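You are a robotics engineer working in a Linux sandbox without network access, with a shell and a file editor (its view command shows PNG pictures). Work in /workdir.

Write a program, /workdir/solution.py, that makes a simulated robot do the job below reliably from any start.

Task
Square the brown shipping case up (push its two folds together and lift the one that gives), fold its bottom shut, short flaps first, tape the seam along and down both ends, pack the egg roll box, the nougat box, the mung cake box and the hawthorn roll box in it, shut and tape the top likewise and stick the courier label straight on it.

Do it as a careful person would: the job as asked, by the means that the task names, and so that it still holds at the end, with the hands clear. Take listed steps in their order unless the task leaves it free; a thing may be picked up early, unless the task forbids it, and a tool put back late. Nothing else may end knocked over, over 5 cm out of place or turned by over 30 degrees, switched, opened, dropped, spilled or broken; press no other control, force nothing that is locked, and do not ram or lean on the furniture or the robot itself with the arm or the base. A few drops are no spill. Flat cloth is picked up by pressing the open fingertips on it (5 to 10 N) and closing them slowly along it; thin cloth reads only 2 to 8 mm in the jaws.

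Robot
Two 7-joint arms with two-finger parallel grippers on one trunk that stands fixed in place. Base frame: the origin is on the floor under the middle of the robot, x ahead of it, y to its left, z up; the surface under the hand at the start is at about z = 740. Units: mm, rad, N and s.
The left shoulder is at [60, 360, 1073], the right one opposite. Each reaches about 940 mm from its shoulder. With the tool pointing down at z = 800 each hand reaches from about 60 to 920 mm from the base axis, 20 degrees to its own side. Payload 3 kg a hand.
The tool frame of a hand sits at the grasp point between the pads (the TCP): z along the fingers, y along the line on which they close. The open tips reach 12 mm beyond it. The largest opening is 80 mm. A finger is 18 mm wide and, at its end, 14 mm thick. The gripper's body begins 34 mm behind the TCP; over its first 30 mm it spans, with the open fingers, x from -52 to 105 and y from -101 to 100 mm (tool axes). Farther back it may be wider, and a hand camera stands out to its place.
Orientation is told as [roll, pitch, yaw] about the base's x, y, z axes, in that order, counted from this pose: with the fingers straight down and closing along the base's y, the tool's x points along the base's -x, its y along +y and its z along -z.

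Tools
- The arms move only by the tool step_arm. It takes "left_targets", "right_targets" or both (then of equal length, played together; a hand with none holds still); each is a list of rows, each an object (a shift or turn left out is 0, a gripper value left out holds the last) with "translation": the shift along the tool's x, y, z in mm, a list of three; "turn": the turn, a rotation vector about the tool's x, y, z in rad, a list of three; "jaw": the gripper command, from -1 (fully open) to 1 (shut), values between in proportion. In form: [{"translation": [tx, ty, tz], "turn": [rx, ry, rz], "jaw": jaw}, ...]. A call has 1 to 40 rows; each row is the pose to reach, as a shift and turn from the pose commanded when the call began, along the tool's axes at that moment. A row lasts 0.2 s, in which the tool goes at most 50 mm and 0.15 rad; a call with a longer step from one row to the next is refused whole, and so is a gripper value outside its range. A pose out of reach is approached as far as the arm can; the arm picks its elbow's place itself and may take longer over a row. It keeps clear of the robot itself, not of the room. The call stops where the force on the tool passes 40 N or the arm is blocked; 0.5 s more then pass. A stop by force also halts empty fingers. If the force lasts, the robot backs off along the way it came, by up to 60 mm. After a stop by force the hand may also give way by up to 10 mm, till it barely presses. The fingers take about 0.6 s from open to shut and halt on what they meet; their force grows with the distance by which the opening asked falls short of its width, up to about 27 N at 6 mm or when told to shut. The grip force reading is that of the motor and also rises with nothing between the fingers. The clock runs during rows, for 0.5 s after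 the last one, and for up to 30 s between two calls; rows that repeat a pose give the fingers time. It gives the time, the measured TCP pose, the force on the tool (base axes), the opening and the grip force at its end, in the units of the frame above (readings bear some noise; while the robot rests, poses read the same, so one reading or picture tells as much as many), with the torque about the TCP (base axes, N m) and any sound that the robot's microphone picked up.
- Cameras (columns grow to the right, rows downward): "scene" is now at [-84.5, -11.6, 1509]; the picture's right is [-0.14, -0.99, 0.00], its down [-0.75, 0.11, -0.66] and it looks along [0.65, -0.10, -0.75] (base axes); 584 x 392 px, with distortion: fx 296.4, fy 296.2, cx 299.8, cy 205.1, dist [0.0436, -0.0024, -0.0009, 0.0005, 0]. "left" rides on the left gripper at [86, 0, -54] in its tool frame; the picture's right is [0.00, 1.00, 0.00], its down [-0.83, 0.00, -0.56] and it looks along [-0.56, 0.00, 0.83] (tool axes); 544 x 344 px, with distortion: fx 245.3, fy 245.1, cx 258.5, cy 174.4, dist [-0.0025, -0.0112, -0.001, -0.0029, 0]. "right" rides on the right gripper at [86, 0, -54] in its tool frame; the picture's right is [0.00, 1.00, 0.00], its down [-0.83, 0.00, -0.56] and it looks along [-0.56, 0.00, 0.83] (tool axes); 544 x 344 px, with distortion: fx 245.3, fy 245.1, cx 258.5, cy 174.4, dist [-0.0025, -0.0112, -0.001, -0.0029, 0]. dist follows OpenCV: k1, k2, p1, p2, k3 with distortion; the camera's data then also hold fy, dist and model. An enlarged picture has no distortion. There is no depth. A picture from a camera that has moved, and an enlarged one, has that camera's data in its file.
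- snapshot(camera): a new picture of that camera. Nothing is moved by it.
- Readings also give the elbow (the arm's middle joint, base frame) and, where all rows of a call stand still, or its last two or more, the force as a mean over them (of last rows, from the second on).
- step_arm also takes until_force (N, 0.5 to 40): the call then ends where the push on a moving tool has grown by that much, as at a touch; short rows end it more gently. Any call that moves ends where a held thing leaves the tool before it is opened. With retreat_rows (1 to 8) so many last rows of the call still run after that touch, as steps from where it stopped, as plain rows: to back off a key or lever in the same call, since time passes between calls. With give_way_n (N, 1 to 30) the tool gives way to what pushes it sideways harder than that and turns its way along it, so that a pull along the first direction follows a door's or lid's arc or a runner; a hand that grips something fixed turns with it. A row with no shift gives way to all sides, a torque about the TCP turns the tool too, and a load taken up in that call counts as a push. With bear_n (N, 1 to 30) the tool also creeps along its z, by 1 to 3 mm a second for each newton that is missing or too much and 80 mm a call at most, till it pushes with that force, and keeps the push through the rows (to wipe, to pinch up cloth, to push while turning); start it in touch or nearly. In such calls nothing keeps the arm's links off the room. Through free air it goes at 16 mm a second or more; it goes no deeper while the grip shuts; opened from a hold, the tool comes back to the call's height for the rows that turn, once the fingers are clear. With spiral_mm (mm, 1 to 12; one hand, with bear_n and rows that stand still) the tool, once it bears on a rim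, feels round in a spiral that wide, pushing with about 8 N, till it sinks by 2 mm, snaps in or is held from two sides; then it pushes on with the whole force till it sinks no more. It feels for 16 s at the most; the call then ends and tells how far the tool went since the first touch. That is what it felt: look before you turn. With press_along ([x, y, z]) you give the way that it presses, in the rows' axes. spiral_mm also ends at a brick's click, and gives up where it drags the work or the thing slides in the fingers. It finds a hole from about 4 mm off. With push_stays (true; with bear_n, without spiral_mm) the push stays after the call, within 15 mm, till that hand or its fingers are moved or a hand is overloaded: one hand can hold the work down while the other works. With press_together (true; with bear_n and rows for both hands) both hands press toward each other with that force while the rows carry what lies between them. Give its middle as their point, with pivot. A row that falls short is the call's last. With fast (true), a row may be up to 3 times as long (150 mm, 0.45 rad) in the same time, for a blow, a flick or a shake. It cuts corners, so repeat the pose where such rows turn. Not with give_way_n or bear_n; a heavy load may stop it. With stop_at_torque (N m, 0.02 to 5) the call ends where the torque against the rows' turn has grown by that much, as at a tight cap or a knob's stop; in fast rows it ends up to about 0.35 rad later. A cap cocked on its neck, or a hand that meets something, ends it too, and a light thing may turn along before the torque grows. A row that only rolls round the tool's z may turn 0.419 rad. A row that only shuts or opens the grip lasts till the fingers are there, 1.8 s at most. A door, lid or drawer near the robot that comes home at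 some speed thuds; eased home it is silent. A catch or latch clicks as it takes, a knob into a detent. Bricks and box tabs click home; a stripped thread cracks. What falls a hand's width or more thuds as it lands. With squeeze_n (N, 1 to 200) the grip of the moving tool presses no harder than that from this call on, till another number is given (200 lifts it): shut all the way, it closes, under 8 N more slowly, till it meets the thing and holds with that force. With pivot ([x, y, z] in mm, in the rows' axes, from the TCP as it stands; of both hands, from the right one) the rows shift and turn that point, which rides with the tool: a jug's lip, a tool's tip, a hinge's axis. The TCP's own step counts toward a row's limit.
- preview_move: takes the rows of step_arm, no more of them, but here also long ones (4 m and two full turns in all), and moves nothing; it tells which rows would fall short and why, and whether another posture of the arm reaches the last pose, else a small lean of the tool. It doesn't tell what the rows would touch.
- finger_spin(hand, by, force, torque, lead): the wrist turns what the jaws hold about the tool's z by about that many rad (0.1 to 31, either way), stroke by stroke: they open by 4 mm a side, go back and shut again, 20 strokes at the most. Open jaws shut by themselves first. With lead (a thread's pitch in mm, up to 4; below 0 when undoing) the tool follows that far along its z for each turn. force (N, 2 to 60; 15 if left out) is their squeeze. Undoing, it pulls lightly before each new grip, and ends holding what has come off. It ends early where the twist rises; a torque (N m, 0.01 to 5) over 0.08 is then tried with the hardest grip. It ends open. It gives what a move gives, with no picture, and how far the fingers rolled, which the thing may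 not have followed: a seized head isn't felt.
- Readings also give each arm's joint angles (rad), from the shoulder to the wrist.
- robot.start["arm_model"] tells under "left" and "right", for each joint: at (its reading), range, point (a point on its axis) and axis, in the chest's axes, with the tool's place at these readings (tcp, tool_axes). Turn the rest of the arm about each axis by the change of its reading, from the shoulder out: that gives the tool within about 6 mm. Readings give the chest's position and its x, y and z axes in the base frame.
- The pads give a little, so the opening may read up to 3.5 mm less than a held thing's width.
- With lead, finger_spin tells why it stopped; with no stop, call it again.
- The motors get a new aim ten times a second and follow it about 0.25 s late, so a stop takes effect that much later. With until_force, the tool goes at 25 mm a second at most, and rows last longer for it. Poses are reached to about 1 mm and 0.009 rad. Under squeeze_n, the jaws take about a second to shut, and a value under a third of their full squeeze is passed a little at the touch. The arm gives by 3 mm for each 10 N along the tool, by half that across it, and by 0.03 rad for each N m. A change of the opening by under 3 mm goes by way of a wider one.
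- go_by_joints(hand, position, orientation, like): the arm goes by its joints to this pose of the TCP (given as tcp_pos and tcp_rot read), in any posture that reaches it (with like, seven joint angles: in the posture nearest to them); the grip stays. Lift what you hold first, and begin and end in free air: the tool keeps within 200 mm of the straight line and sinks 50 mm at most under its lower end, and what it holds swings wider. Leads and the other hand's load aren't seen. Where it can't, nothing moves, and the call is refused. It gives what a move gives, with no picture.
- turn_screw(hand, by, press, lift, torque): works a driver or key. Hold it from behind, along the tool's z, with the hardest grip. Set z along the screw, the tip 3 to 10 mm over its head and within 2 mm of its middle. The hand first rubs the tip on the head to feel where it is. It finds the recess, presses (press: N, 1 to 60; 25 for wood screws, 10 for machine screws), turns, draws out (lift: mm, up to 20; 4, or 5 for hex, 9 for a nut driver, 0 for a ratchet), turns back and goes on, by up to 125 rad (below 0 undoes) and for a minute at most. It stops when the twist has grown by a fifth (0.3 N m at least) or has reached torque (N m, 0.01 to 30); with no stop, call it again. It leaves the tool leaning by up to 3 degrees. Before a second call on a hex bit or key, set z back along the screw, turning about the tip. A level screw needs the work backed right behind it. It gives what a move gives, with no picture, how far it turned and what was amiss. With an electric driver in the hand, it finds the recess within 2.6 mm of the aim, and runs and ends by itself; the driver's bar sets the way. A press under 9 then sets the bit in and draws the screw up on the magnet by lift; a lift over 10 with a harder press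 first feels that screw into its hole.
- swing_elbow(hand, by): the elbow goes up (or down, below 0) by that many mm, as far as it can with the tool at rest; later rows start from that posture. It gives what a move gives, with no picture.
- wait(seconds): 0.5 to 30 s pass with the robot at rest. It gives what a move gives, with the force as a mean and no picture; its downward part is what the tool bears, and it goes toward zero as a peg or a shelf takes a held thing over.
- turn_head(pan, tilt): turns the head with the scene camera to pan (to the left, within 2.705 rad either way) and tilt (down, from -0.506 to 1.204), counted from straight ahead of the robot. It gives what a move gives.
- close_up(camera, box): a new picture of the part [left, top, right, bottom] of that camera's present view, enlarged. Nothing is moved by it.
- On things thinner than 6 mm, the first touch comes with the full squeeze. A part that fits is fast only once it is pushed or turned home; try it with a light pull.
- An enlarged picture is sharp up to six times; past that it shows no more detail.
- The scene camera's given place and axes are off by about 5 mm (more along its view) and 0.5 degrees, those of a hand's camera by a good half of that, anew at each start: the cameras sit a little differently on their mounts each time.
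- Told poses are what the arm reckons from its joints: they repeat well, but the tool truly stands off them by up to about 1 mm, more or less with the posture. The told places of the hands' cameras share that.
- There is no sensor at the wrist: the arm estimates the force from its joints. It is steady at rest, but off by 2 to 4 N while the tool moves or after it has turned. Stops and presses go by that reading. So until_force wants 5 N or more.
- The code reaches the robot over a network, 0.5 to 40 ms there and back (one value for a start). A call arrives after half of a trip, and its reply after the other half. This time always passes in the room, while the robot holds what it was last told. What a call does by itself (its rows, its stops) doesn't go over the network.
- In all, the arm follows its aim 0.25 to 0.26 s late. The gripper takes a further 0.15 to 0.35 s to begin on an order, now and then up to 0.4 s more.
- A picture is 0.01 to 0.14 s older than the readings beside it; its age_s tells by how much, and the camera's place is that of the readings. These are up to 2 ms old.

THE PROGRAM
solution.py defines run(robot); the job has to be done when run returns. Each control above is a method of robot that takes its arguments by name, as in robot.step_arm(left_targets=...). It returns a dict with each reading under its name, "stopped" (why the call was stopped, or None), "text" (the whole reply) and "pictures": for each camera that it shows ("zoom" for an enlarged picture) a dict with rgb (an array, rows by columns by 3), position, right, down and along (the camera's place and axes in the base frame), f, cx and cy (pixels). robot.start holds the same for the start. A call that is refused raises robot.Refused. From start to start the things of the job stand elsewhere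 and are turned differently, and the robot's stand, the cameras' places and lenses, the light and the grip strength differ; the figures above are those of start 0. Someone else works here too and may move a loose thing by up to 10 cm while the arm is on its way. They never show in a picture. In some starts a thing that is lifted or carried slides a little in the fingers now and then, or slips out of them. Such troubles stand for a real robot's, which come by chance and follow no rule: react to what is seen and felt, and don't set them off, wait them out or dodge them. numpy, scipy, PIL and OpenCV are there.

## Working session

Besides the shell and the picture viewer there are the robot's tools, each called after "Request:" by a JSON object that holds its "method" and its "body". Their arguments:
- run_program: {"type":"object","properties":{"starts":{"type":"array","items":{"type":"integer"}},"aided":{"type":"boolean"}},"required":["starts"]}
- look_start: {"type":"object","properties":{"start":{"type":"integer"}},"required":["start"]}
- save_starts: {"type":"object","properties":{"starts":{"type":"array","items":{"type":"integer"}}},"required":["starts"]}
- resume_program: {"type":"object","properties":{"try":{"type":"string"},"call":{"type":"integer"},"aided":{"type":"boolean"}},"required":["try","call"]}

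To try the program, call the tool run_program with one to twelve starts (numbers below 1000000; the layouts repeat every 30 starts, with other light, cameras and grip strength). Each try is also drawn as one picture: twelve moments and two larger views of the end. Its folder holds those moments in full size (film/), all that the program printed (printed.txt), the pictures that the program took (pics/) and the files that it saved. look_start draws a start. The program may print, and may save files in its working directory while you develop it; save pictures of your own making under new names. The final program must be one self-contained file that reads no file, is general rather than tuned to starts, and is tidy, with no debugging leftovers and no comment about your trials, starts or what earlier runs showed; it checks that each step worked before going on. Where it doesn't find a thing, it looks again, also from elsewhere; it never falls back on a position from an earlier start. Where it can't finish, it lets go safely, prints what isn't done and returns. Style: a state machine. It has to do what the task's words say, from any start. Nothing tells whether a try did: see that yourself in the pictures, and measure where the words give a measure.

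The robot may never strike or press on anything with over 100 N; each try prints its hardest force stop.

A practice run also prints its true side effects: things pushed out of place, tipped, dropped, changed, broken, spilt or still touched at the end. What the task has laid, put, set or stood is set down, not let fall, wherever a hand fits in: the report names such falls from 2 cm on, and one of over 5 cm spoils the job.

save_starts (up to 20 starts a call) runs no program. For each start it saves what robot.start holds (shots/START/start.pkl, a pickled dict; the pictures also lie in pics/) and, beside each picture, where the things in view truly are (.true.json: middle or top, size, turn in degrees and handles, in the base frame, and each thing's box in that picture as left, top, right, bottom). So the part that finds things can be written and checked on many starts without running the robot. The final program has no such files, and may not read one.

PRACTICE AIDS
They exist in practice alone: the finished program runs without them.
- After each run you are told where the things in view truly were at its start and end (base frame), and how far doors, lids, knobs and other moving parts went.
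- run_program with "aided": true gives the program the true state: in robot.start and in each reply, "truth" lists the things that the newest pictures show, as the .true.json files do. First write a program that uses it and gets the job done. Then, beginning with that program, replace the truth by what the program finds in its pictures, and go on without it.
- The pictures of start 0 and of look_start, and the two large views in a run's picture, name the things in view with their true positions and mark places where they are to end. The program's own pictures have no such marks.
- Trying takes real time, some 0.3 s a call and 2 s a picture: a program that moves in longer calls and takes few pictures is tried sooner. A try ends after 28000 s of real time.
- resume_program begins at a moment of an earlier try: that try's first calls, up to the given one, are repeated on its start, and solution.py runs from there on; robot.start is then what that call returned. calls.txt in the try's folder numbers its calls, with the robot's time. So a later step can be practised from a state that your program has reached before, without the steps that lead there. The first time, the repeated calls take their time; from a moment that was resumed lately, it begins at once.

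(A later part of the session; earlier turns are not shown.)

```bash
cd /workdir; cat src/e_job.py
```

```text
# ---------------------------------------------------------------- the job

class Job:
    """The state machine. Each state looks, does one step, checks it and returns the name of the next state."""

    # For each state: what it achieves, and the state to go on from after a setback.
    STATES = {
        "begin": ("looking the table over", "begin"),
        "clear_gun": ("laying the tape gun aside", "clear_gun"),
        "lay_out": ("laying the flat case out", "lay_out"),
        "square": ("squaring the case", "lay_out"),
        "stand": ("standing the case bottom up", "stand"),
        "shut_bottom": ("folding the bottom shut", "shut_bottom"),
        "tape_bottom": ("taping the bottom", "shut_bottom"),
        "turn_over": ("turning the case upright", "turn_over"),
        "open_top": ("opening the top", "open_top"),
        "pack": ("packing the boxes", "pack"),
        "shut_top": ("folding the top shut", "shut_top"),
        "tape_top": ("taping the top", "shut_top"),
        "label": ("sticking the label on", "label"),
        "return_gun": ("putting the tape gun back", "return_gun"),
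    }
    TRIES = 6

    def __init__(self, robot):
        self.arms = Arms(robot)
        self.eyes = Eyes(self.arms)
        self.setbacks = Counter()
        self.put_down = None  # how to be rid of what the hands hold
        self.gun_home = None
        self.first_hold = None  # how the gun's handle lay in the fingers when they shut on it
        self.after_gun = "lay_out"
        self.case = None
        self.unused_label = None
        self.pack_spot = CASE_SPOT
        self.packed = []

    def run(self, state="begin"):
        while state:
            try:
                state = getattr(self, state)()
            except Setback as setback:
                state = self.recover(state, setback)

    def recover(self, state, setback):
        """Frees the hands and tells the state to go on from."""
        doing, again = self.STATES[state]
        print(f"Setback while {doing}: {setback}.")
        self.let_go()
        self.setbacks[again] += 1
        if self.setbacks[again] < self.TRIES:
            if state.startswith("tape"):
                self.after_gun, again = again, "clear_gun"
            return again
        steps = list(self.STATES)
        left = [self.STATES[step][0] for step in steps[steps.index(state):]]
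        print("Not done:", ", ".join(left if state == "return_gun" else left[:-1]) + ".")
        return "return_gun" if self.gun_home and state != "return_gun" else None

    def let_go(self):
        """Sets down what is held, draws each hand back along its fingers and takes it aside."""
        arms = self.arms
        put_down, self.put_down = self.put_down, None
        if put_down:
            with suppress(Setback):
                put_down()
        for hand in reversed(HANDS):
            p, axes = arms.aim[hand]
            if p[2] < 1020:
                with suppress(Setback):
                    arms.move(step=15, **{hand: [(p - 25 * axes[:, 2], None), (p - 70 * axes[:, 2] + 60 * UP, None)]})
            try:
                arms.rest(hand)
            except Setback:
                with suppress(Setback):
                    arms.swing(hand, (arms.REST[hand][0], FINGERS_DOWN), arms.REST[hand][1])

    def begin(self):
        self.arms.call("turn_head", pan=-0.15, tilt=0.85)
        self.arms.rest(*HANDS)
        self.unused_label = self.eyes.label()
        for box in filter(None, map(self.eyes.box, BOXES)):
            if (CASE_SPOT.middle - box.middle) @ CASE_SPOT.along < 255:
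                self.pack_spot = ROOMY_SPOT  # or the hand would meet a spread flap as it takes this box
        return "clear_gun"

    def close_in(self, hand, thing, hover, heights, look):
        """Lowers a hand towards a thing, looking at each height; tells where it lies, or None if it is no longer there."""
        for height in heights:
            self.arms.travel(**{hand: hover(thing, height)})
            seen = look(thing)
            if not seen or height == heights[-1] and not seen.is_at(thing, 8, 6):
                return None
            thing = seen
        return thing

    # ------------------------------------------------------------ the gun

    def clear_gun(self):
        """Lays the gun aside, where the hands will not meet it."""
        gun = need(self.eyes.gun(), "the gun is not to be seen")
        if gun.face < 0 or not gun.is_at(GUN_SPOT, 25, 12):
            self.pick_gun()
            self.put_gun(GUN_SPOT)
        return self.after_gun

    def return_gun(self):
        self.pick_gun()
        self.put_gun(self.gun_home)
        need(need(self.eyes.gun(), "the gun is not to be seen").is_at(self.gun_home, 25, 12), "the gun is not in its place")
        return None

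    def pick_gun(self):
        """Lifts the gun just off the table and tells where it lay."""
        arms = self.arms
        for _ in range(self.TRIES):
            gun = need(self.eyes.gun(), "the gun is not to be seen")
            if gun.face < 0 or abs(gun.angle) > 100:
                self.right_gun(gun)
                continue
            arms.travel(right=gun_grip(gun, 220) + (60,))
            gun = self.close_in("right", gun, gun_grip, (130, 70), self.eyes.gun)
            if gun:
                self.gun_home = self.gun_home or gun
                arms.move(right=gun_grip(gun, 45))
                if not arms.move(right=gun_grip(gun), step=5, hold=1, feel=12) and 18 < arms.grip("right", 0) < 26:
                    self.first_hold = self.eyes.handle()
                    self.put_down = lambda: self.put_gun(gun)
                    with suppress(Setback):
                        arms.move(right=gun_grip(gun, 20), step=5)
                        if max(abs(self.gun_slide())) < 5:
                            return gun
                    arms.move(right=gun_grip(gun), step=4, feel=10)
                    self.put_down = None
                arms.grip("right", 60)
            arms.rest("right")
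        raise Setback("the gun's handle is not in the fingers")

    def gun_slide(self):
        """How far the gun has turned and sunk in the fingers."""
        need(self.arms.gap("right") > 10, "the gun has slipped out of the fingers")
        now = self.eyes.handle()
        return np.zeros(2) if now is None or self.first_hold is None else np.clip(now - self.first_hold, -18, 18)

    def put_gun(self, place):
        arms = self.arms
        if arms.gap("right") > 10:
            height = max(arms.aim["right"][0][2] - TABLE - GUN_GRIP[2], 30)
            arms.move(right=(at_height(arms.aim["right"][0], TABLE + GUN_GRIP[2] + height), None), step=10)
            arms.travel(right=gun_grip(place, height), pace=0.5)
            slide = self.gun_slide()
            arms.move(right=slid(gun_grip(place, 20), slide), step=25)
            arms.move(right=slid(gun_grip(place), slide), step=4, hold=2, feel=15)
        self.put_down = None
        arms.grip("right", 60)
        arms.move(right=arms.shifted("right", 100 * UP))
        arms.rest("right")

    def right_gun(self, gun):
        """Lifts a fallen gun by the end of its handle, so that it hangs, and lays it down face up."""
        arms = self.arms
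        length = GUN_NOSE - GUN_TAIL - 18

        def raised(place, camera, angle, pitch=0.0, above=0.0):
            """Pose on the end of the handle, which is raised about the gun's nose."""
            p = place.point(GUN_NOSE - length * cos(angle) + GUN_GRIP[2] * sin(angle), place.face * GUN_GRIP[1],
                            length * sin(angle) + GUN_GRIP[2] * cos(angle) + above)
            return p, tool_axes(leaning(-place.along, pitch), camera * place.along)

        self.eyes.from_above("right", gun.point(-70), 0, 330)
        gun = need(self.eyes.gun(gun), "the gun is no longer where it was seen")
        camera = 1 if gun.along @ heading(165) > 0 else -1
        arms.travel(right=[raised(gun, camera, 0, above=above) + (60,) for above in (220, 45)])
        need(not arms.move(right=raised(gun, camera, 0), step=5, hold=1, feel=12), "the way to the gun's handle is not free")
        self.put_down = lambda: (arms.move(right=(at_height(arms.aim["right"][0], TABLE + 40), None), step=5, feel=10),
                                 arms.grip("right", 60))
        need(18 < arms.grip("right", 0) < 26, "the gun's handle is not in the fingers")
        arms.move(right=[raised(gun, camera, angle) for angle in range(10, 81, 10)] + [raised(gun, camera, 85, above=45)], step=12)
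        camera *= gun.face
        place = Place([500, -520], 80, face=1) if camera > 0 else Place(GUN_SPOT.middle, GUN_SPOT.angle, face=1)
        arms.travel(right=raised(place, camera, 85, above=45), pace=0.4)
        arms.move(right=[raised(place, camera, 75, 50, 40)]
                  + [raised(place, camera, angle, angle - 20) for angle in range(70, 19, -10)]
                  + [raised(place, camera, 10)], step=10, twist=3)
        arms.move(right=raised(place, camera, 0), step=4, hold=2, feel=12)
        self.put_down = None
        arms.grip("right", 60)
        arms.move(right=arms.shifted("right", 100 * UP))
        arms.rest("right")

    # ------------------------------------------------------------ squaring

    def lay_out(self):
        """Brings the flat case to the middle of the table."""
        for _ in range(8):
            case = self.case = need(self.eyes.lying_case([2, 20, 45, 75] if self.setbacks["lay_out"] else [2]),
                                    "the flat case is not to be seen")
            blank = Place(case.point(75), case.angle)
            if case.slope > 8:
                return "square" if case.slope < 65 else "stand"
            if not blank.is_at(BLANK_SPOT, *((12, 3) if self.eyes.calibrated else (25, 8))):
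                self.slide(blank)
            elif self.eyes.calibrated:
                return "square"
            else:
                self.eyes.calibrate(blank)
        raise Setback("the flat case does not stay where it is put")

    def slide(self, blank):
        arms = self.arms

        def over(place, height):
            return place.point(height=height), tool_axes(-UP, -place.across), 80

        arms.travel(right=[over(blank, 220), over(blank, 40)], hold=2)
        if self.eyes.has_moved(self.case):
            arms.rest("right")
            return
        need(arms.move(right=over(blank, 16), step=2, feel=6), "the fingers did not meet the flat case")
        height = arms.aim["right"][0][2] - TABLE - 3
        arms.move(right=over(blank, height), step=2, hold=1)
        # Card turns under the fingers only while it slides, so the hand stirs as it turns.
        twist, shift = BLANK_SPOT.angle - blank.angle, BLANK_SPOT.middle - blank.middle
        loops = int(abs(twist) / 10 + 0.8)
        way = [Place(blank.middle + shift * k + 14 * (heading(360 * loops * k) - heading(0)), blank.angle + twist * k)
               for k in np.linspace(0, 1, 8 * loops + 2)]
        arms.move(right=[over(place, height) for place in way], step=14, hold=2)
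        arms.move(right=over(BLANK_SPOT, 120), step=20)
        arms.rest("right")

    def square(self):
        """Opens the case and bends it past square, so that it stays open."""
        if self.case.slope <= 8:
            self.lift_fold(self.case, 8 + self.setbacks["lay_out"])
        self.bend_over(self.case, 9 if self.case.slope <= 8 else self.case.slope - 6)
        self.arms.rest(*HANDS)
        need(need(self.eyes.lying_case([78]), "the case is not open").slope >= 65, "the case has sprung back")
        return "stand"

    def lift_fold(self, case, push):
        """Pushes the two folds together, each by push mm, and lifts the right one."""
        arms, right = self.arms, case.along

        def stop(angle, squeeze):
            tilt = np.interp(angle, [24, 45], [4, 21])
            axes = tool_axes(leaning(-right, tilt), right)
            height = 18 * sin(tilt) + np.interp(angle, [12, 24, 45], [2.4, 3.4, 4.0])
            return case.point(squeeze + np.interp(angle, [20, 45], [0, 3]) - FOLD, 0, height) - axes @ [8, 0, 12], axes

        def lift(angle, squeeze):
            axes = tool_axes(leaning(right, -5), -right)
            fold = case.point(HINGE, 0, CARD) + 150 * spoke(case, angle) + CARD * spoke(case, angle - 90)
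            return fold - squeeze * right - axes @ [8, 0, np.interp(angle, [2, 30], [9, 4])], axes

        def squeezing(steps, step):
            arms.move(left=[stop(a, s) for a, s in steps], right=[lift(a, s) for a, s in steps], hold=2, step=step)

        beside = {"left": stop(2, -10), "right": lift(2, -10)}
        arms.travel(**{hand: [(p + 200 * UP, axes, 40), (p + 60 * UP, axes)] for hand, (p, axes) in beside.items()})
        need(not self.eyes.has_moved(case), "the case has moved")
        arms.move(**beside, step=20, hold=2)
        squeezing([(2, 3)] + [(angle, push) for angle in (2, 4, 6, 8, 11)], 3)
        squeezing([(15, 5), (20, 3), (25, 2), (30, 1)], 5)
        if (arms.force("right") - arms.force("left")) @ right / 2 > 18:
            squeezing([(20, 1), (10, 3), (2, 2), (2, -10)], 5)
            raise Setback("the fold did not give")
        squeezing([(35, 1), (40, 1), (45, 1)], 5)
        back = [(40, 1), (30, 0), (20, 0), (15, -4), (15, -15)]
        arms.move(left=[stop(a, 0) for a, _ in back], right=[lift(a, s) for a, s in back], step=8, hold=2)
        arms.move(left=arms.shifted("left", 25 * UP - 4 * right), right=arms.shifted("right", 60 * UP, 80))

    def bend_over(self, case, first):
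        """Leads the lifted fold up and over from the slope first, while the left hand braces the other end."""
        arms, right = self.arms, case.along
        # The case is let slide to the right meanwhile, which makes room for the left wrist.
        slide = np.clip(case.middle[1] + 272, 0, 60)

        def shift(angle):
            return np.interp(angle, [max(20, first), 85], [0, slide])

        def brace(angle, press, give=0.0):
            axes = tool_axes(leaning(-right, np.interp(angle, [20, 90], [6, 58])), right)
            wall = case.point(shift(angle) + give - FOLD, 0, CARD) + 22 * spoke(case, angle)
            return wall + (CARD - press) * spoke(case, angle + 90) - axes @ [8, 0, 12], axes, 40

        def cradle(angle, squeeze, lower):
            axes = tool_axes(-spoke(case, 83), -case.across)
            fold = case.point(HINGE + shift(angle) + np.interp(angle, [0, 90, 180], [0, CARD, 0]), 0, CARD) + 150 * spoke(case, angle)
            p = fold - (squeeze + 0.5) * right - (4.7 + lower) * UP - axes @ [0, -40, 12]
            upright = tool_axes(-spoke(case, np.interp(angle, [100, 125], [83, 91])), -case.across)
            return p + (axes - upright) @ [0, 47, 12], upright, 80

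        # The inner finger presses the top wall down a little, which brings the fold to the outer finger's pad.
        p, axes, _ = cradle(first, -12, 5)
        if case.slope > 8:
            arms.travel(left=(brace(first, -20)[0] + 170 * UP - 60 * right, *brace(first, -20)[1:]), right=(p + 170 * UP, axes, 80))
< truncated lines 299-468 >
...[at_short(case, hand, first, 1, 10)] + [at_short(case, hand, a, 1) for a in np.linspace(first, last, 13)]
                     for hand in HANDS}, step=9, hold=2)
        arms.move(**{hand: [at_short(case, hand, a, 1) for a in (105, 90, 75, 60, 45)] + [at_short(case, hand, 45, 1, above=70)]
                     for hand in HANDS}, step=15)
        arms.move(right=arms.shifted("right", 120 * case.across + 20 * UP))

    def hold_short_flaps(self, case):
        """The flaps spring back too far for one hand to span them, so the right hand brings its flap down first."""
        arms = self.arms

        def on_own_flap(angle, above=0.0):
            return hold_top(case, "right", 55 * cos(angle) - SHORT_FLAP_DROP + above, HALF_LONG - 55 * sin(angle) - 14, 50, gap=0)

        def on_both_flaps(angle, above=0.0):
            return hold_top(case, "left", 60 * cos(angle) - SHORT_FLAP_DROP + above, 60 * sin(angle) - 58, -58, tilt=0)

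        self.elbow_out(case, left=(case.point(-20, -130, case.rim + 150), *on_both_flaps(50)[1:]))
        arms.travel(right=[on_own_flap(45, 90), on_own_flap(45, 15)])
        arms.move(right=[on_own_flap(angle) for angle in (45, 60, 75, 94)], step=8, hold=1)
        arms.travel(left=[on_both_flaps(45, 60), on_both_flaps(45, 12)])
        arms.move(left=[on_both_flaps(angle) for angle in (45, 60, 75, 95)], step=6, hold=2)

    def elbow_out(self, case, **other):
        """Gives the right arm the posture in which it works on the far side of the case."""
        aside = [520, -420, 1090], tool_axes(-UP, case.across)
        self.arms.travel(right=aside, **other)
        need(self.arms.swing("right", aside, [-1.0, 0.5, 1.2, 2.2, -0.5, 1.2, -2.0]), "the right elbow does not go out")

    def fold_long_flaps(self, case, far, near, holding):
        """The right hand folds the far flap, the left one the near flap, and then turns to hold both."""
        arms = self.arms
        if holding:
            arms.move(right=arms.shifted("right", 110 * UP + 6 * case.across), step=25)
        else:
            self.elbow_out(case, left=(case.point(45, -170, case.rim + 170), fold_long(case, "left", near)[1]))
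        arms.move(right=[fold_long(case, "right", far, 15, 70), fold_long(case, "right", far, 10)], step=25)
        arms.move(right=[fold_long(case, "right", a) for a in np.linspace(far, 88, 12)] + [fold_long(case, "right", 90, -4)],
                  step=8, hold=2)
        need(np.linalg.norm(arms.force("right")) < 20, "the far flap does not go down")
        rise = [arms.shifted("left", 115 * UP - 28 * case.across, 80)] if holding else []
        arms.move(left=rise + [fold_long(case, "left", near, 15, 70), fold_long(case, "left", near, 10)], step=25)
        arms.move(left=[fold_long(case, "left", a) for a in np.linspace(near, 88, 12)], step=8)
        arms.move(left=[hold_top(case, "left", 0, 47 * cos(yaw) - 2, 47 * sin(yaw) - 21, yaw) for yaw in (0, 13, 26)], twist=4)
        arms.move(left=arms.shifted("left", -4 * UP), step=2, hold=2)
        arms.move(right=[arms.shifted("right", 30 * UP + 20 * case.across), arms.shifted("right", 120 * UP + 130 * case.across)],
                  step=20)
        arms.rest("right")

    # ------------------------------------------------------------ taping

    def tape_bottom(self):
        self.tape(self.case)
        return "turn_over"

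    def tape_top(self):
        self.tape(self.case)
        return "label"

    def tape(self, case):
        """Fetches the gun, lays the tape, puts the gun down again and looks at the seam."""
        arms = self.arms
        gun = self.pick_gun()
        level = tool_axes(-UP, -case.across)
        halfway = [650, -300, 1080], level
        waiting = gun_pose(case, -165, 1100 - TABLE - case.rim - ROLLER_REACH, 0)

        def take_back():
            if arms.gap("right") < 10:
                return
            p = arms.aim["right"][0]
            way = [gun_pose(case, 0, 80, 0), waiting] if (p - case.middle) @ case.along > -130 else [waiting]
            arms.move(right=(at_height(p, max(p[2], way[0][0][2])), None), step=15)
            self.left_off(case)
            arms.travel(right=way + [(None, level), halfway, gun_grip(GUN_SPOT, 250)], pace=0.6)
            self.put_gun(GUN_SPOT)

        arms.move(right=gun_grip(gun, 250), step=20)
        arms.travel(right=halfway, pace=0.6)
        self.ease_elbow_out(halfway)
        self.put_down = take_back
        arms.travel(right=[(waiting[0], None), waiting], pace=0.6)
        slide = self.gun_slide()
        need(max(abs(slide)) < 13, "the gun has slid too far in the fingers")
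        self.lay_tape(case, slide)
        take_back()
        need("snap" in arms.sounds, "the tape was not cut")
        case = need(self.eyes.standing_case(case.rim, [SHUT], case), "the flaps have not stayed shut")
        need(self.eyes.seam_is_taped(case), "the tape does not cover the seam")
        for hand in HANDS:
            need(self.eyes.end_is_taped(case, hand), f"the tape does not run down the {hand} end")

    def ease_elbow_out(self, pose):
        """Swings the right elbow out, so that it clears the left arm, without shaking the gun."""
        arms = self.arms
        for posture in ([-0.92, 0.27, 1.11, 1.88, -0.26, 1.16, 0.8], [-1.12, 0.53, 1.43, 1.85, -0.56, 1.26, 1.0],
                        [-1.14, 0.87, 1.63, 1.82, -0.88, 1.45, 1.18]):
            arms.swing("right", pose, posture)
            arms.call("swing_elbow", hand="right", by=1280 - arms.reading["right_elbow"][2])
            if arms.reading["right_elbow"][1] < -520:
                return
        raise Setback("the right elbow does not go out")

    def left_off(self, case):
        arms = self.arms
        if arms.aim["left"][0][2] < 1020:
            arms.move(left=[arms.shifted("left", 60 * UP), arms.shifted("left", 100 * UP - 120 * case.across)], step=20)
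            arms.rest("left")

    def lay_tape(self, case, slide):
        """Runs the gun up one end, along the seam and down the other end, feeling for each face, and cuts the tape."""
        arms = self.arms
        reach = ROLLER_REACH

        def roll(*places, step=5):
            """Takes the roller through places and tells the force on the gun at the last one."""
            arms.move(right=[slid(gun_pose(case, *place, reach), slide) for place in places], step=step, twist=4.5, hold=3)
            return arms.force("right")

        def hold(height):
            return hold_top(case, "left", height, 10, -62, tilt=32)

        roll((-155, -TAPE_LEG, 6), (-137, -TAPE_LEG, 6), step=20)
        arms.sounds.clear()
        for wall in np.arange(-130, -106, 1.5):
            roll((wall, -TAPE_LEG, 6))
            if "rip" in arms.sounds:
                arms.sounds.clear()
                roll((wall + 3, -TAPE_LEG, 6), (wall + 3, -2, 6), step=2)
                break
        if "rip" not in arms.sounds:
            roll((-155, -TAPE_LEG / 2, 6))
            raise Setback("the tape did not take")
        edge = wall + 7
        free = roll((wall + 2, 8, 6), (wall + 4, 15, 8), (edge + 6, 18, 10), (edge + 14, 17, 10), step=4)
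        for top in np.arange(15, -2, -1.0):
            if (roll((edge + 14, top, 10)) - free) @ UP > 8:
                break
        reach += top - 10
        roll((-45, 10, 10))
        # The tape now holds the flaps down; the left hand makes way for the gun and steadies the case.
        arms.move(left=[arms.shifted("left", 18 * UP), hold(15), hold(4)], step=15)
        arms.move(left=hold(-4), step=2, hold=3)
        end = edge + 223
        roll((end - 5, 10, 10))
        # The gun leans far over for this end, so that the push has little leverage to pry the fingers open.
        free = roll((end + 3, 10, 10), (end + 14, 9, 10), (end + 19, 4, 20), (end + 22, 0, 76), (end + 22, -14, 76), step=8)
        gap = arms.gap("right")
        arms.sounds.clear()
        for wall in np.arange(end + 19, end - 4, -1.5):
            push = (roll((wall, -14, 76)) - free) @ case.along
            if "rip" in arms.sounds or push > 10 or arms.gap("right") > gap + 0.7:
                break
        roll((wall - 1.5, -14, 76), (wall - 1.5, -TAPE_LEG, 76), step=4)
        arms.sounds.clear()
        for lean in (50, 44, 38, 32, 26, 20):
            roll((wall + 0.5 + max(0, 41 - lean) * 0.45, -TAPE_LEG, lean))
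            if "snap" in arms.sounds:
                break
        roll((160, -40, lean), (170, 40, 26), step=20)

    # ------------------------------------------------------------ packing

    def pack(self):
        """Packs the next box."""
        arms = self.arms
        case = self.case_at(self.pack_spot, RIM_UPRIGHT, [SPREAD])
        name = next(name for name in BOXES if name not in self.packed)
        fallen_in = False
        if self.setbacks["pack"]:
            p, axes = box_in_case(case, name)
            arms.travel(left=(at_height(p, 990), axes, 62))
            fallen_in = self.eyes.is_packed(name, case)
            arms.rest("left")
        if not fallen_in:
            box = self.pick_box(name)
            case = self.eyes.standing_case(RIM_UPRIGHT, [case.flaps], case, hands_free=False) or case
            need(case.is_at(self.pack_spot, 25, 10), "the case has moved")
            p, axes = box_in_case(case, name, box.width, box.height)
            arms.travel(left=(at_height(p, 990), axes))
            arms.move(left=(p + 60 * UP, axes), step=20)
            arms.move(left=(p, axes), step=5, hold=2, feel=10)
            need(arms.gap("left") > 20, f"the {name} has slipped out")
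            need(arms.aim["left"][0][2] < p[2] + 20, f"the {name} does not go in")
            self.put_down = None
            arms.grip("left", box.width + 8)
            arms.move(left=[(p + 50 * UP, axes), (at_height(p, 990), axes)], step=15)
            need(self.eyes.is_packed(name, case), f"the {name} is not to be seen in the case")
            arms.rest("left")
        self.packed.append(name)
        return "pack" if len(self.packed) < len(BOXES) else "shut_top"

    def pick_box(self, name):
        """Lifts a box and tells how it lay. One that lies too far for the usual grip is first set down nearer."""
        arms = self.arms

        def grip(place, above=0.0):
            return clear_of_feeder(box_grip(place, above, fingers), self.unused_label)

        def put(place):
            if arms.gap("left") > 20:
                arms.travel(left=[(at_height(arms.aim["left"][0], 980), None), grip(place, 200), grip(place, 30)])
                arms.move(left=grip(place, -2), step=4, feel=8)
            self.put_down = None
            arms.grip("left", 62)
            arms.move(left=arms.shifted("left", 80 * UP))

        for _ in range(self.TRIES):
            box = need(self.eyes.box(name), f"the {name} is not to be seen")
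            fingers = stretched_fingers(box)
            arms.travel(left=grip(box, 200) + (62,))
            box = self.close_in("left", box, grip, (110, 50), lambda near: self.eyes.box(name, near))
            if box:
                arms.move(left=grip(box, 25))
                if not arms.move(left=grip(box), step=5, hold=1, feel=10) and abs(arms.grip("left", 0) - box.width) < 6:
                    self.put_down = lambda: put(box)
                    arms.move(left=[grip(box, 20), grip(box, 200)], step=25)
                    if fingers is None:
                        return box
                    put(Place(BOX_SPOT.middle, box.angle, foot=0, height=box.height))
                arms.grip("left", 62)
            arms.rest("left")
        raise Setback(f"the {name} is not in the fingers")

    # ------------------------------------------------------------ the label

    def label(self):
        """Takes the case away from the feeder, lays the label along its far flap and presses it on."""
        case = self.case_at(LABEL_SPOT, RIM_UPRIGHT, [SHUT])
        if not (self.setbacks["label"] and self.eyes.stuck_label(case)):
            self.pick_label()
            self.lay_label(self.eyes.standing_case(RIM_UPRIGHT, [SHUT], case, hands_free=False) or case)
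        label = need(self.eyes.stuck_label(case), "the label is not on the case")
        self.press_label(label, case.rim + CARD / 2)
        label = need(self.eyes.stuck_label(case), "the label has not stayed on the case")
        case = need(self.eyes.standing_case(RIM_UPRIGHT, [SHUT], case), "the case is not to be seen")
        if abs(wrap(label.angle - case.angle, 180)) > 5:
            print("Not done: the label is on the case, but not straight.")
        return "return_gun"

    def pick_label(self):
        """Bends the label's free end up with the lower pad, shuts on it and peels the label off its feeder."""
        arms = self.arms
        label = need(self.eyes.label(), "the label is not to be seen")
        self.eyes.from_above("right", label.middle, label.angle, 290, 130)
        label = need(self.eyes.label(label), "the label is no longer where it was seen")
        label = need(self.close_in("right", label, lambda at, back: label_grip(at, 0, 46, -back, 8), (90, 35), self.eyes.label),
                     "the label is no longer where it was seen")
        arms.move(right=label_grip(label, 0, 46, -15, 8))
        arms.move(right=label_grip(label, 0, 46, 14, 5), step=6, hold=1)
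        arms.move(right=[label_grip(label, bend, 46) for bend in range(0, 61, 15)]
                  + [label_grip(label, 60, gap) for gap in (38, 30, 22, 14, 7, 0)], step=4, hold=5)
        arms.move(right=[arms.shifted("right", 25 * UP), arms.shifted("right", 140 * UP)], step=8)

    def lay_label(self, case):
        """Sets the label's hanging end on the flap, lowers the rest about it and draws the fingers off."""
        arms = self.arms
        arms.travel(right=[label_over(case, 62, 70), label_over(case, 62, 12)])
        arms.move(right=[label_over(case, slope, 1) for slope in (62, 52, 42, 32, 22, 12, 2)], step=4, hold=2)
        arms.grip("right", 10)
        arms.move(right=[label_over(case, 2, 2, 12), label_over(case, 2, 3, 38)], step=3)
        arms.move(right=label_over(case, 2, 60, 60), step=15)
        arms.rest("right")

    def press_label(self, label, top):
        """Dabs each third of the label, first down its middle, then along its edges."""
        arms = self.arms

        def dab(along, height, gap):
            return label.point(along, 0, top + 12 + height), tool_axes(-UP, label.along), gap

        arms.travel(right=[dab(-30, 120, 0), dab(-30, 40, 0)])
        for gap, places in ((0, (-30, 0, 30)), (26, (30, 0, -30))):
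            arms.move(right=dab(places[0], 6, gap), step=15, hold=4)
            arms.move(right=[dab(along, height, gap) for along in places for height in (6, 3, 1.5, 0, -1.5, -3, -4, -4, -4, 6)],
                      step=15)
        arms.move(right=dab(-30, 80, 26))
        arms.rest("right")


def run(robot):
    Job(robot).run()
```

```bash
cd /workdir; sed -n 296,472p src/e_job.py
```

```text
        p, axes, _ = cradle(first, -12, 5)
        if case.slope > 8:
            arms.travel(left=(brace(first, -20)[0] + 170 * UP - 60 * right, *brace(first, -20)[1:]), right=(p + 170 * UP, axes, 80))
        arms.move(right=[(p + 70 * UP, axes), (p + 25 * UP, axes)], left=[brace(first, -20), brace(first, -10)])
        arms.move(right=(p, axes), left=brace(first, 2.5), step=6, hold=1)
        steps = [(first, 3), (first + 5, 4), (first + 11, 3)] + [(a, 1) for a in range(25, 91, 5) if a > first + 13]
        arms.move(left=[brace(a, 3, np.interp(a, [9, 20, 60], [0, 2, 0])) for a, _ in steps],
                  right=[cradle(a, s, np.interp(a, [65, 85], [5, 7])) for a, s in steps], step=6, twist=3.5, hold=2)
        arms.move(left=[arms.shifted("left", z * UP - d * right) for d, z in ((4, 0), (8, 0), (14, 0), (30, 8), (70, 150))], step=20)
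        arms.move(right=[cradle(a, 0, 7 if a <= 120 else 5) for a in (*range(95, 131, 5), 133)], step=6, twist=3.5, hold=2)
        arms.move(right=[cradle(a, 0, np.interp(a, [100, 160], [-4, 4])) for a in range(130, 99, -5)], step=6, twist=3.5, hold=2)
        arms.move(right=[arms.shifted("right", 30 * right + 30 * UP), arms.shifted("right", 100 * right + 60 * UP)], step=10)

    # ------------------------------------------------------------ carrying the case between both hands

    def clamp(self, poses):
        """Closes both hands on the case's ends."""
        arms = self.arms
        along = unit(poses["right"][0] - poses["left"][0])
        idle = arms.force("right") - arms.force("left")
        arms.move(**poses, step=4, hold=3)
        need((arms.force("right") - arms.force("left") - idle) @ along / 2 > 5, "the case is not between the hands")
        self.put_down = self.lower_case

    def lower_case(self):
        arms = self.arms
        drop = min(arms.aim[hand][0][2] for hand in HANDS) - TABLE - 85
        arms.move(**{hand: arms.shifted(hand, -max(drop, 0) * UP) for hand in HANDS}, step=5, feel=8)

    def release(self, place, *steps):
        """Takes both hands off the case's ends and away."""
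        arms = self.arms
        self.put_down = None
        arms.move(**both(steps), step=10)
        arms.move(left=arms.shifted("left", 110 * UP - 30 * place.along),
                  right=arms.shifted("right", 70 * UP + 120 * place.across + 20 * place.along))
        arms.rest(*HANDS)

    def reach_ends(self, case, poses, go):
        """Brings both hands to poses beside the standing case's ends."""
        (left, *left_rest), (right, *right_rest) = poses["left"], poses["right"]
        go(left=[(left + 170 * UP - 40 * case.along, *left_rest), poses["left"]],
           right=[(right + 90 * UP + 130 * case.across + 25 * case.along, *right_rest), poses["right"]])

    def stand(self):
        """Stands the lying case bottom up."""
        arms = self.arms
        if self.setbacks["stand"] and self.eyes.standing_case(RIM_BOTTOM_UP, [OPEN], CASE_SPOT):
            return "shut_bottom"
        tube = need(self.eyes.lying_case([78, 60]), "the lying case is not to be seen")
        start = tube.point(75 * cos(tube.slope), 0, 78)
        low, high, end = start + 30 * UP, np.array([440, -200, 910.0]), CASE_SPOT.point(height=126)

        def poses(middle, angle, roll, half=108):
            grip = turn(heading(angle), -roll) @ (35 * UP - 28 * heading(angle + 90))
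            return clamp_poses(middle + grip, angle, roll - 45, 22, half)

        wide = 120 + 75 * abs(cos(tube.slope))
        arms.travel(**both([poses(start + 150 * UP, tube.angle, 0, wide + 35), poses(start, tube.angle, 0, wide)]))
        self.clamp(poses(start, tube.angle, 0))
        arms.move(**both([poses(low, tube.angle, 0)]
                         + [poses(low + (high - low) * min(1, roll / 45), -90, roll) for roll in range(15, 91, 15)]
                         + [poses(end + 20 * UP, CASE_SPOT.angle, 90)]), step=20, twist=6)
        arms.move(**poses(end, CASE_SPOT.angle, 90), step=6, hold=2)
        self.release(CASE_SPOT, *(poses(end, CASE_SPOT.angle, 90, half) for half in (118, 140)))
        need(self.eyes.standing_case(RIM_BOTTOM_UP, [OPEN], CASE_SPOT), "the case does not stand")
        return "shut_bottom"

    def turn_over(self):
        """Turns the case from bottom up to upright."""
        arms = self.arms
        if self.setbacks["turn_over"] and self.eyes.upright_case(CASE_SPOT):
            return "open_top"
        case = self.case_at(CASE_SPOT, RIM_BOTTOM_UP, [SHUT])
        start, high, end = case.point(height=91), np.array([480, -160, 920.0]), CASE_SPOT.point(height=84.5)

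        def poses(point, angle, roll, half=109):
            return clamp_poses(point, angle, roll, np.interp(roll, [-180, -135, -90, -45, 0], [-45, -30, 0, 20, 25]), half)

        self.reach_ends(case, poses(start, case.angle, -180, 135), arms.travel)
        self.clamp(poses(start, case.angle, -180))
        arms.move(**both([poses(start + 30 * UP, case.angle, -180)] + [poses(high, -100, roll) for roll in range(-165, 1, 15)]
                         + [poses(end + 40 * UP, CASE_SPOT.angle, 0), poses(end + 6 * UP, CASE_SPOT.angle, 0)]),
                  step=15, twist=5.5)
        arms.move(**poses(end, CASE_SPOT.angle, 0), step=3, hold=2)
        self.release(CASE_SPOT, poses(end, CASE_SPOT.angle, 0, 118), poses(end + 10 * UP, CASE_SPOT.angle, 0, 140))
        need(self.eyes.upright_case(CASE_SPOT), "the case does not stand upright")
        return "open_top"

    def case_at(self, spot, rim, flaps):
        """Finds the standing case and carries it to a spot unless it is there."""
        for _ in range(3):
            case = need(self.eyes.standing_case(rim, flaps, spot), "the case is not to be seen as it should be")
            if case.is_at(spot, 13, 4.5):
                return case
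            self.carry(case, spot)
        raise Setback("the case does not stay where it is put")

    def carry(self, case, spot):
        arms = self.arms
        height, aside, roll = (86, 0, 0) if case.rim == RIM_UPRIGHT else (140, 12, 18)
        wide = 135 + FLAP * sin(max(0, -min(case.flaps[2:])))

        def poses(place, lift, half=109):
            return clamp_poses(place.point(0, aside, height + lift), place.angle, roll, 25, half)

        self.reach_ends(case, poses(case, 0, wide), arms.move)
        self.clamp(poses(case, 0))
        arms.move(**both([poses(case, 8), poses(spot, 8)]), step=10, twist=3)
        arms.move(**poses(spot, -1), step=3, hold=2)
        self.release(spot, poses(spot, 0, 118), poses(spot, 10, wide + 5))

    # ------------------------------------------------------------ flaps

    def open_top(self):
        """Spreads the four top flaps, to let a hand in."""
        case = self.case_at(CASE_SPOT, RIM_UPRIGHT, [OPEN, (-44, -44, 0, 0), SPREAD] if self.setbacks["open_top"] else [OPEN])
        if max(case.flaps[:2]) > -36:
            self.spread_long_flaps(case, 90)
        self.spread_short_flaps(case)
        flaps = need(self.eyes.standing_case(RIM_UPRIGHT, [SPREAD], case), "the flaps are not spread").flaps
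        need(max(flaps - SPREAD) < 10, "the flaps are not spread")
        return "pack"

    def spread_long_flaps(self, case, angle):
        """Bends both long flaps outward at once, so that the case is not pushed away."""
        arms = self.arms
        arms.travel(**{hand: [(case.point(0, SIDE[hand] * 170, case.rim + 190), *spread_long(case, hand, 0)[1:]),
                              spread_long(case, hand, 0, 10, 70)] for hand in HANDS})
        arms.move(**{hand: [spread_long(case, hand, 0, 10)] + [spread_long(case, hand, -a) for a in np.linspace(0, angle, 10)]
                     for hand in HANDS}, step=8, hold=2)
        arms.move(**{hand: [spread_long(case, hand, -angle * share) for share in (0.8, 0.55, 0.35)]
                     + [spread_long(case, hand, -angle * 0.35, above=90)] for hand in HANDS}, step=15)

    def spread_short_flaps(self, case):
        arms = self.arms
        arms.travel(**{hand: [(case.point(SIDE[hand] * 100, SIDE[hand] * 110, case.rim + 150), None),
                              at_short(case, hand, 0, -1, 10, 60)] for hand in HANDS})
        arms.move(**{hand: [at_short(case, hand, 0, -1, 10)] + [at_short(case, hand, -a, -1) for a in range(0, 66, 13)]
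                     for hand in HANDS}, step=8, hold=2)
        arms.move(**{hand: [at_short(case, hand, -a, -1) for a in (45, 30, 18)] + [at_short(case, hand, -18, -1, above=70)]
                     for hand in HANDS}, step=15)
        arms.move(right=arms.shifted("right", 120 * case.across + 30 * UP))
        arms.rest(*HANDS)

    def shut_bottom(self):
        self.shut(RIM_BOTTOM_UP, OPEN, self.setbacks["shut_bottom"])
        return "tape_bottom"

    def shut_top(self):
        self.shut(RIM_UPRIGHT, SPREAD, self.setbacks["shut_top"])
        return "tape_top"

    def shut(self, rim, untouched, again):
        """Folds the short flaps, then the long ones, and leaves the left hand holding all of them down."""
        out = min(untouched[0], -33)
        half_done = [(out, out, *untouched[2:]), (out, out, 54, 54), (-10, out, 54, 54), (50, out, 65, 65), (50, 50, 65, 65), SHUT]
        case = self.case_at(CASE_SPOT, rim, [untouched] + (half_done if again else []))
        far, near, right, left = case.flaps
        if far < 25:
            if max(far, near) > -22:
                self.spread_long_flaps(case, 65)
                far, near = min(far, -34), min(near, -34)
            self.fold_short_flaps(case, min(right, left, 30) - 2, 120 if rim == RIM_BOTTOM_UP else 110)
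            self.hold_short_flaps(case)
        self.fold_long_flaps(case, min(far, 35), min(near, 35), far < 25)
        self.case = need(self.eyes.held_case(case), "the flaps are not down")

    def fold_short_flaps(self, case, first, last):
        arms = self.arms
        arms.travel(**{hand: [(case.point(SIDE[hand] * 150, SIDE[hand] * 60, case.rim + 170), at_short(case, hand, 0, 1)[1]),
                              at_short(case, hand, first, 1, 14, 60)] for hand in HANDS})
        arms.move(**{hand: [at_short(case, hand, first, 1, 10)] + [at_short(case, hand, a, 1) for a in np.linspace(first, last, 13)]
                     for hand in HANDS}, step=9, hold=2)
        arms.move(**{hand: [at_short(case, hand, a, 1) for a in (105, 90, 75, 60, 45)] + [at_short(case, hand, 45, 1, above=70)]
                     for hand in HANDS}, step=15)
        arms.move(right=arms.shifted("right", 120 * case.across + 20 * UP))
```

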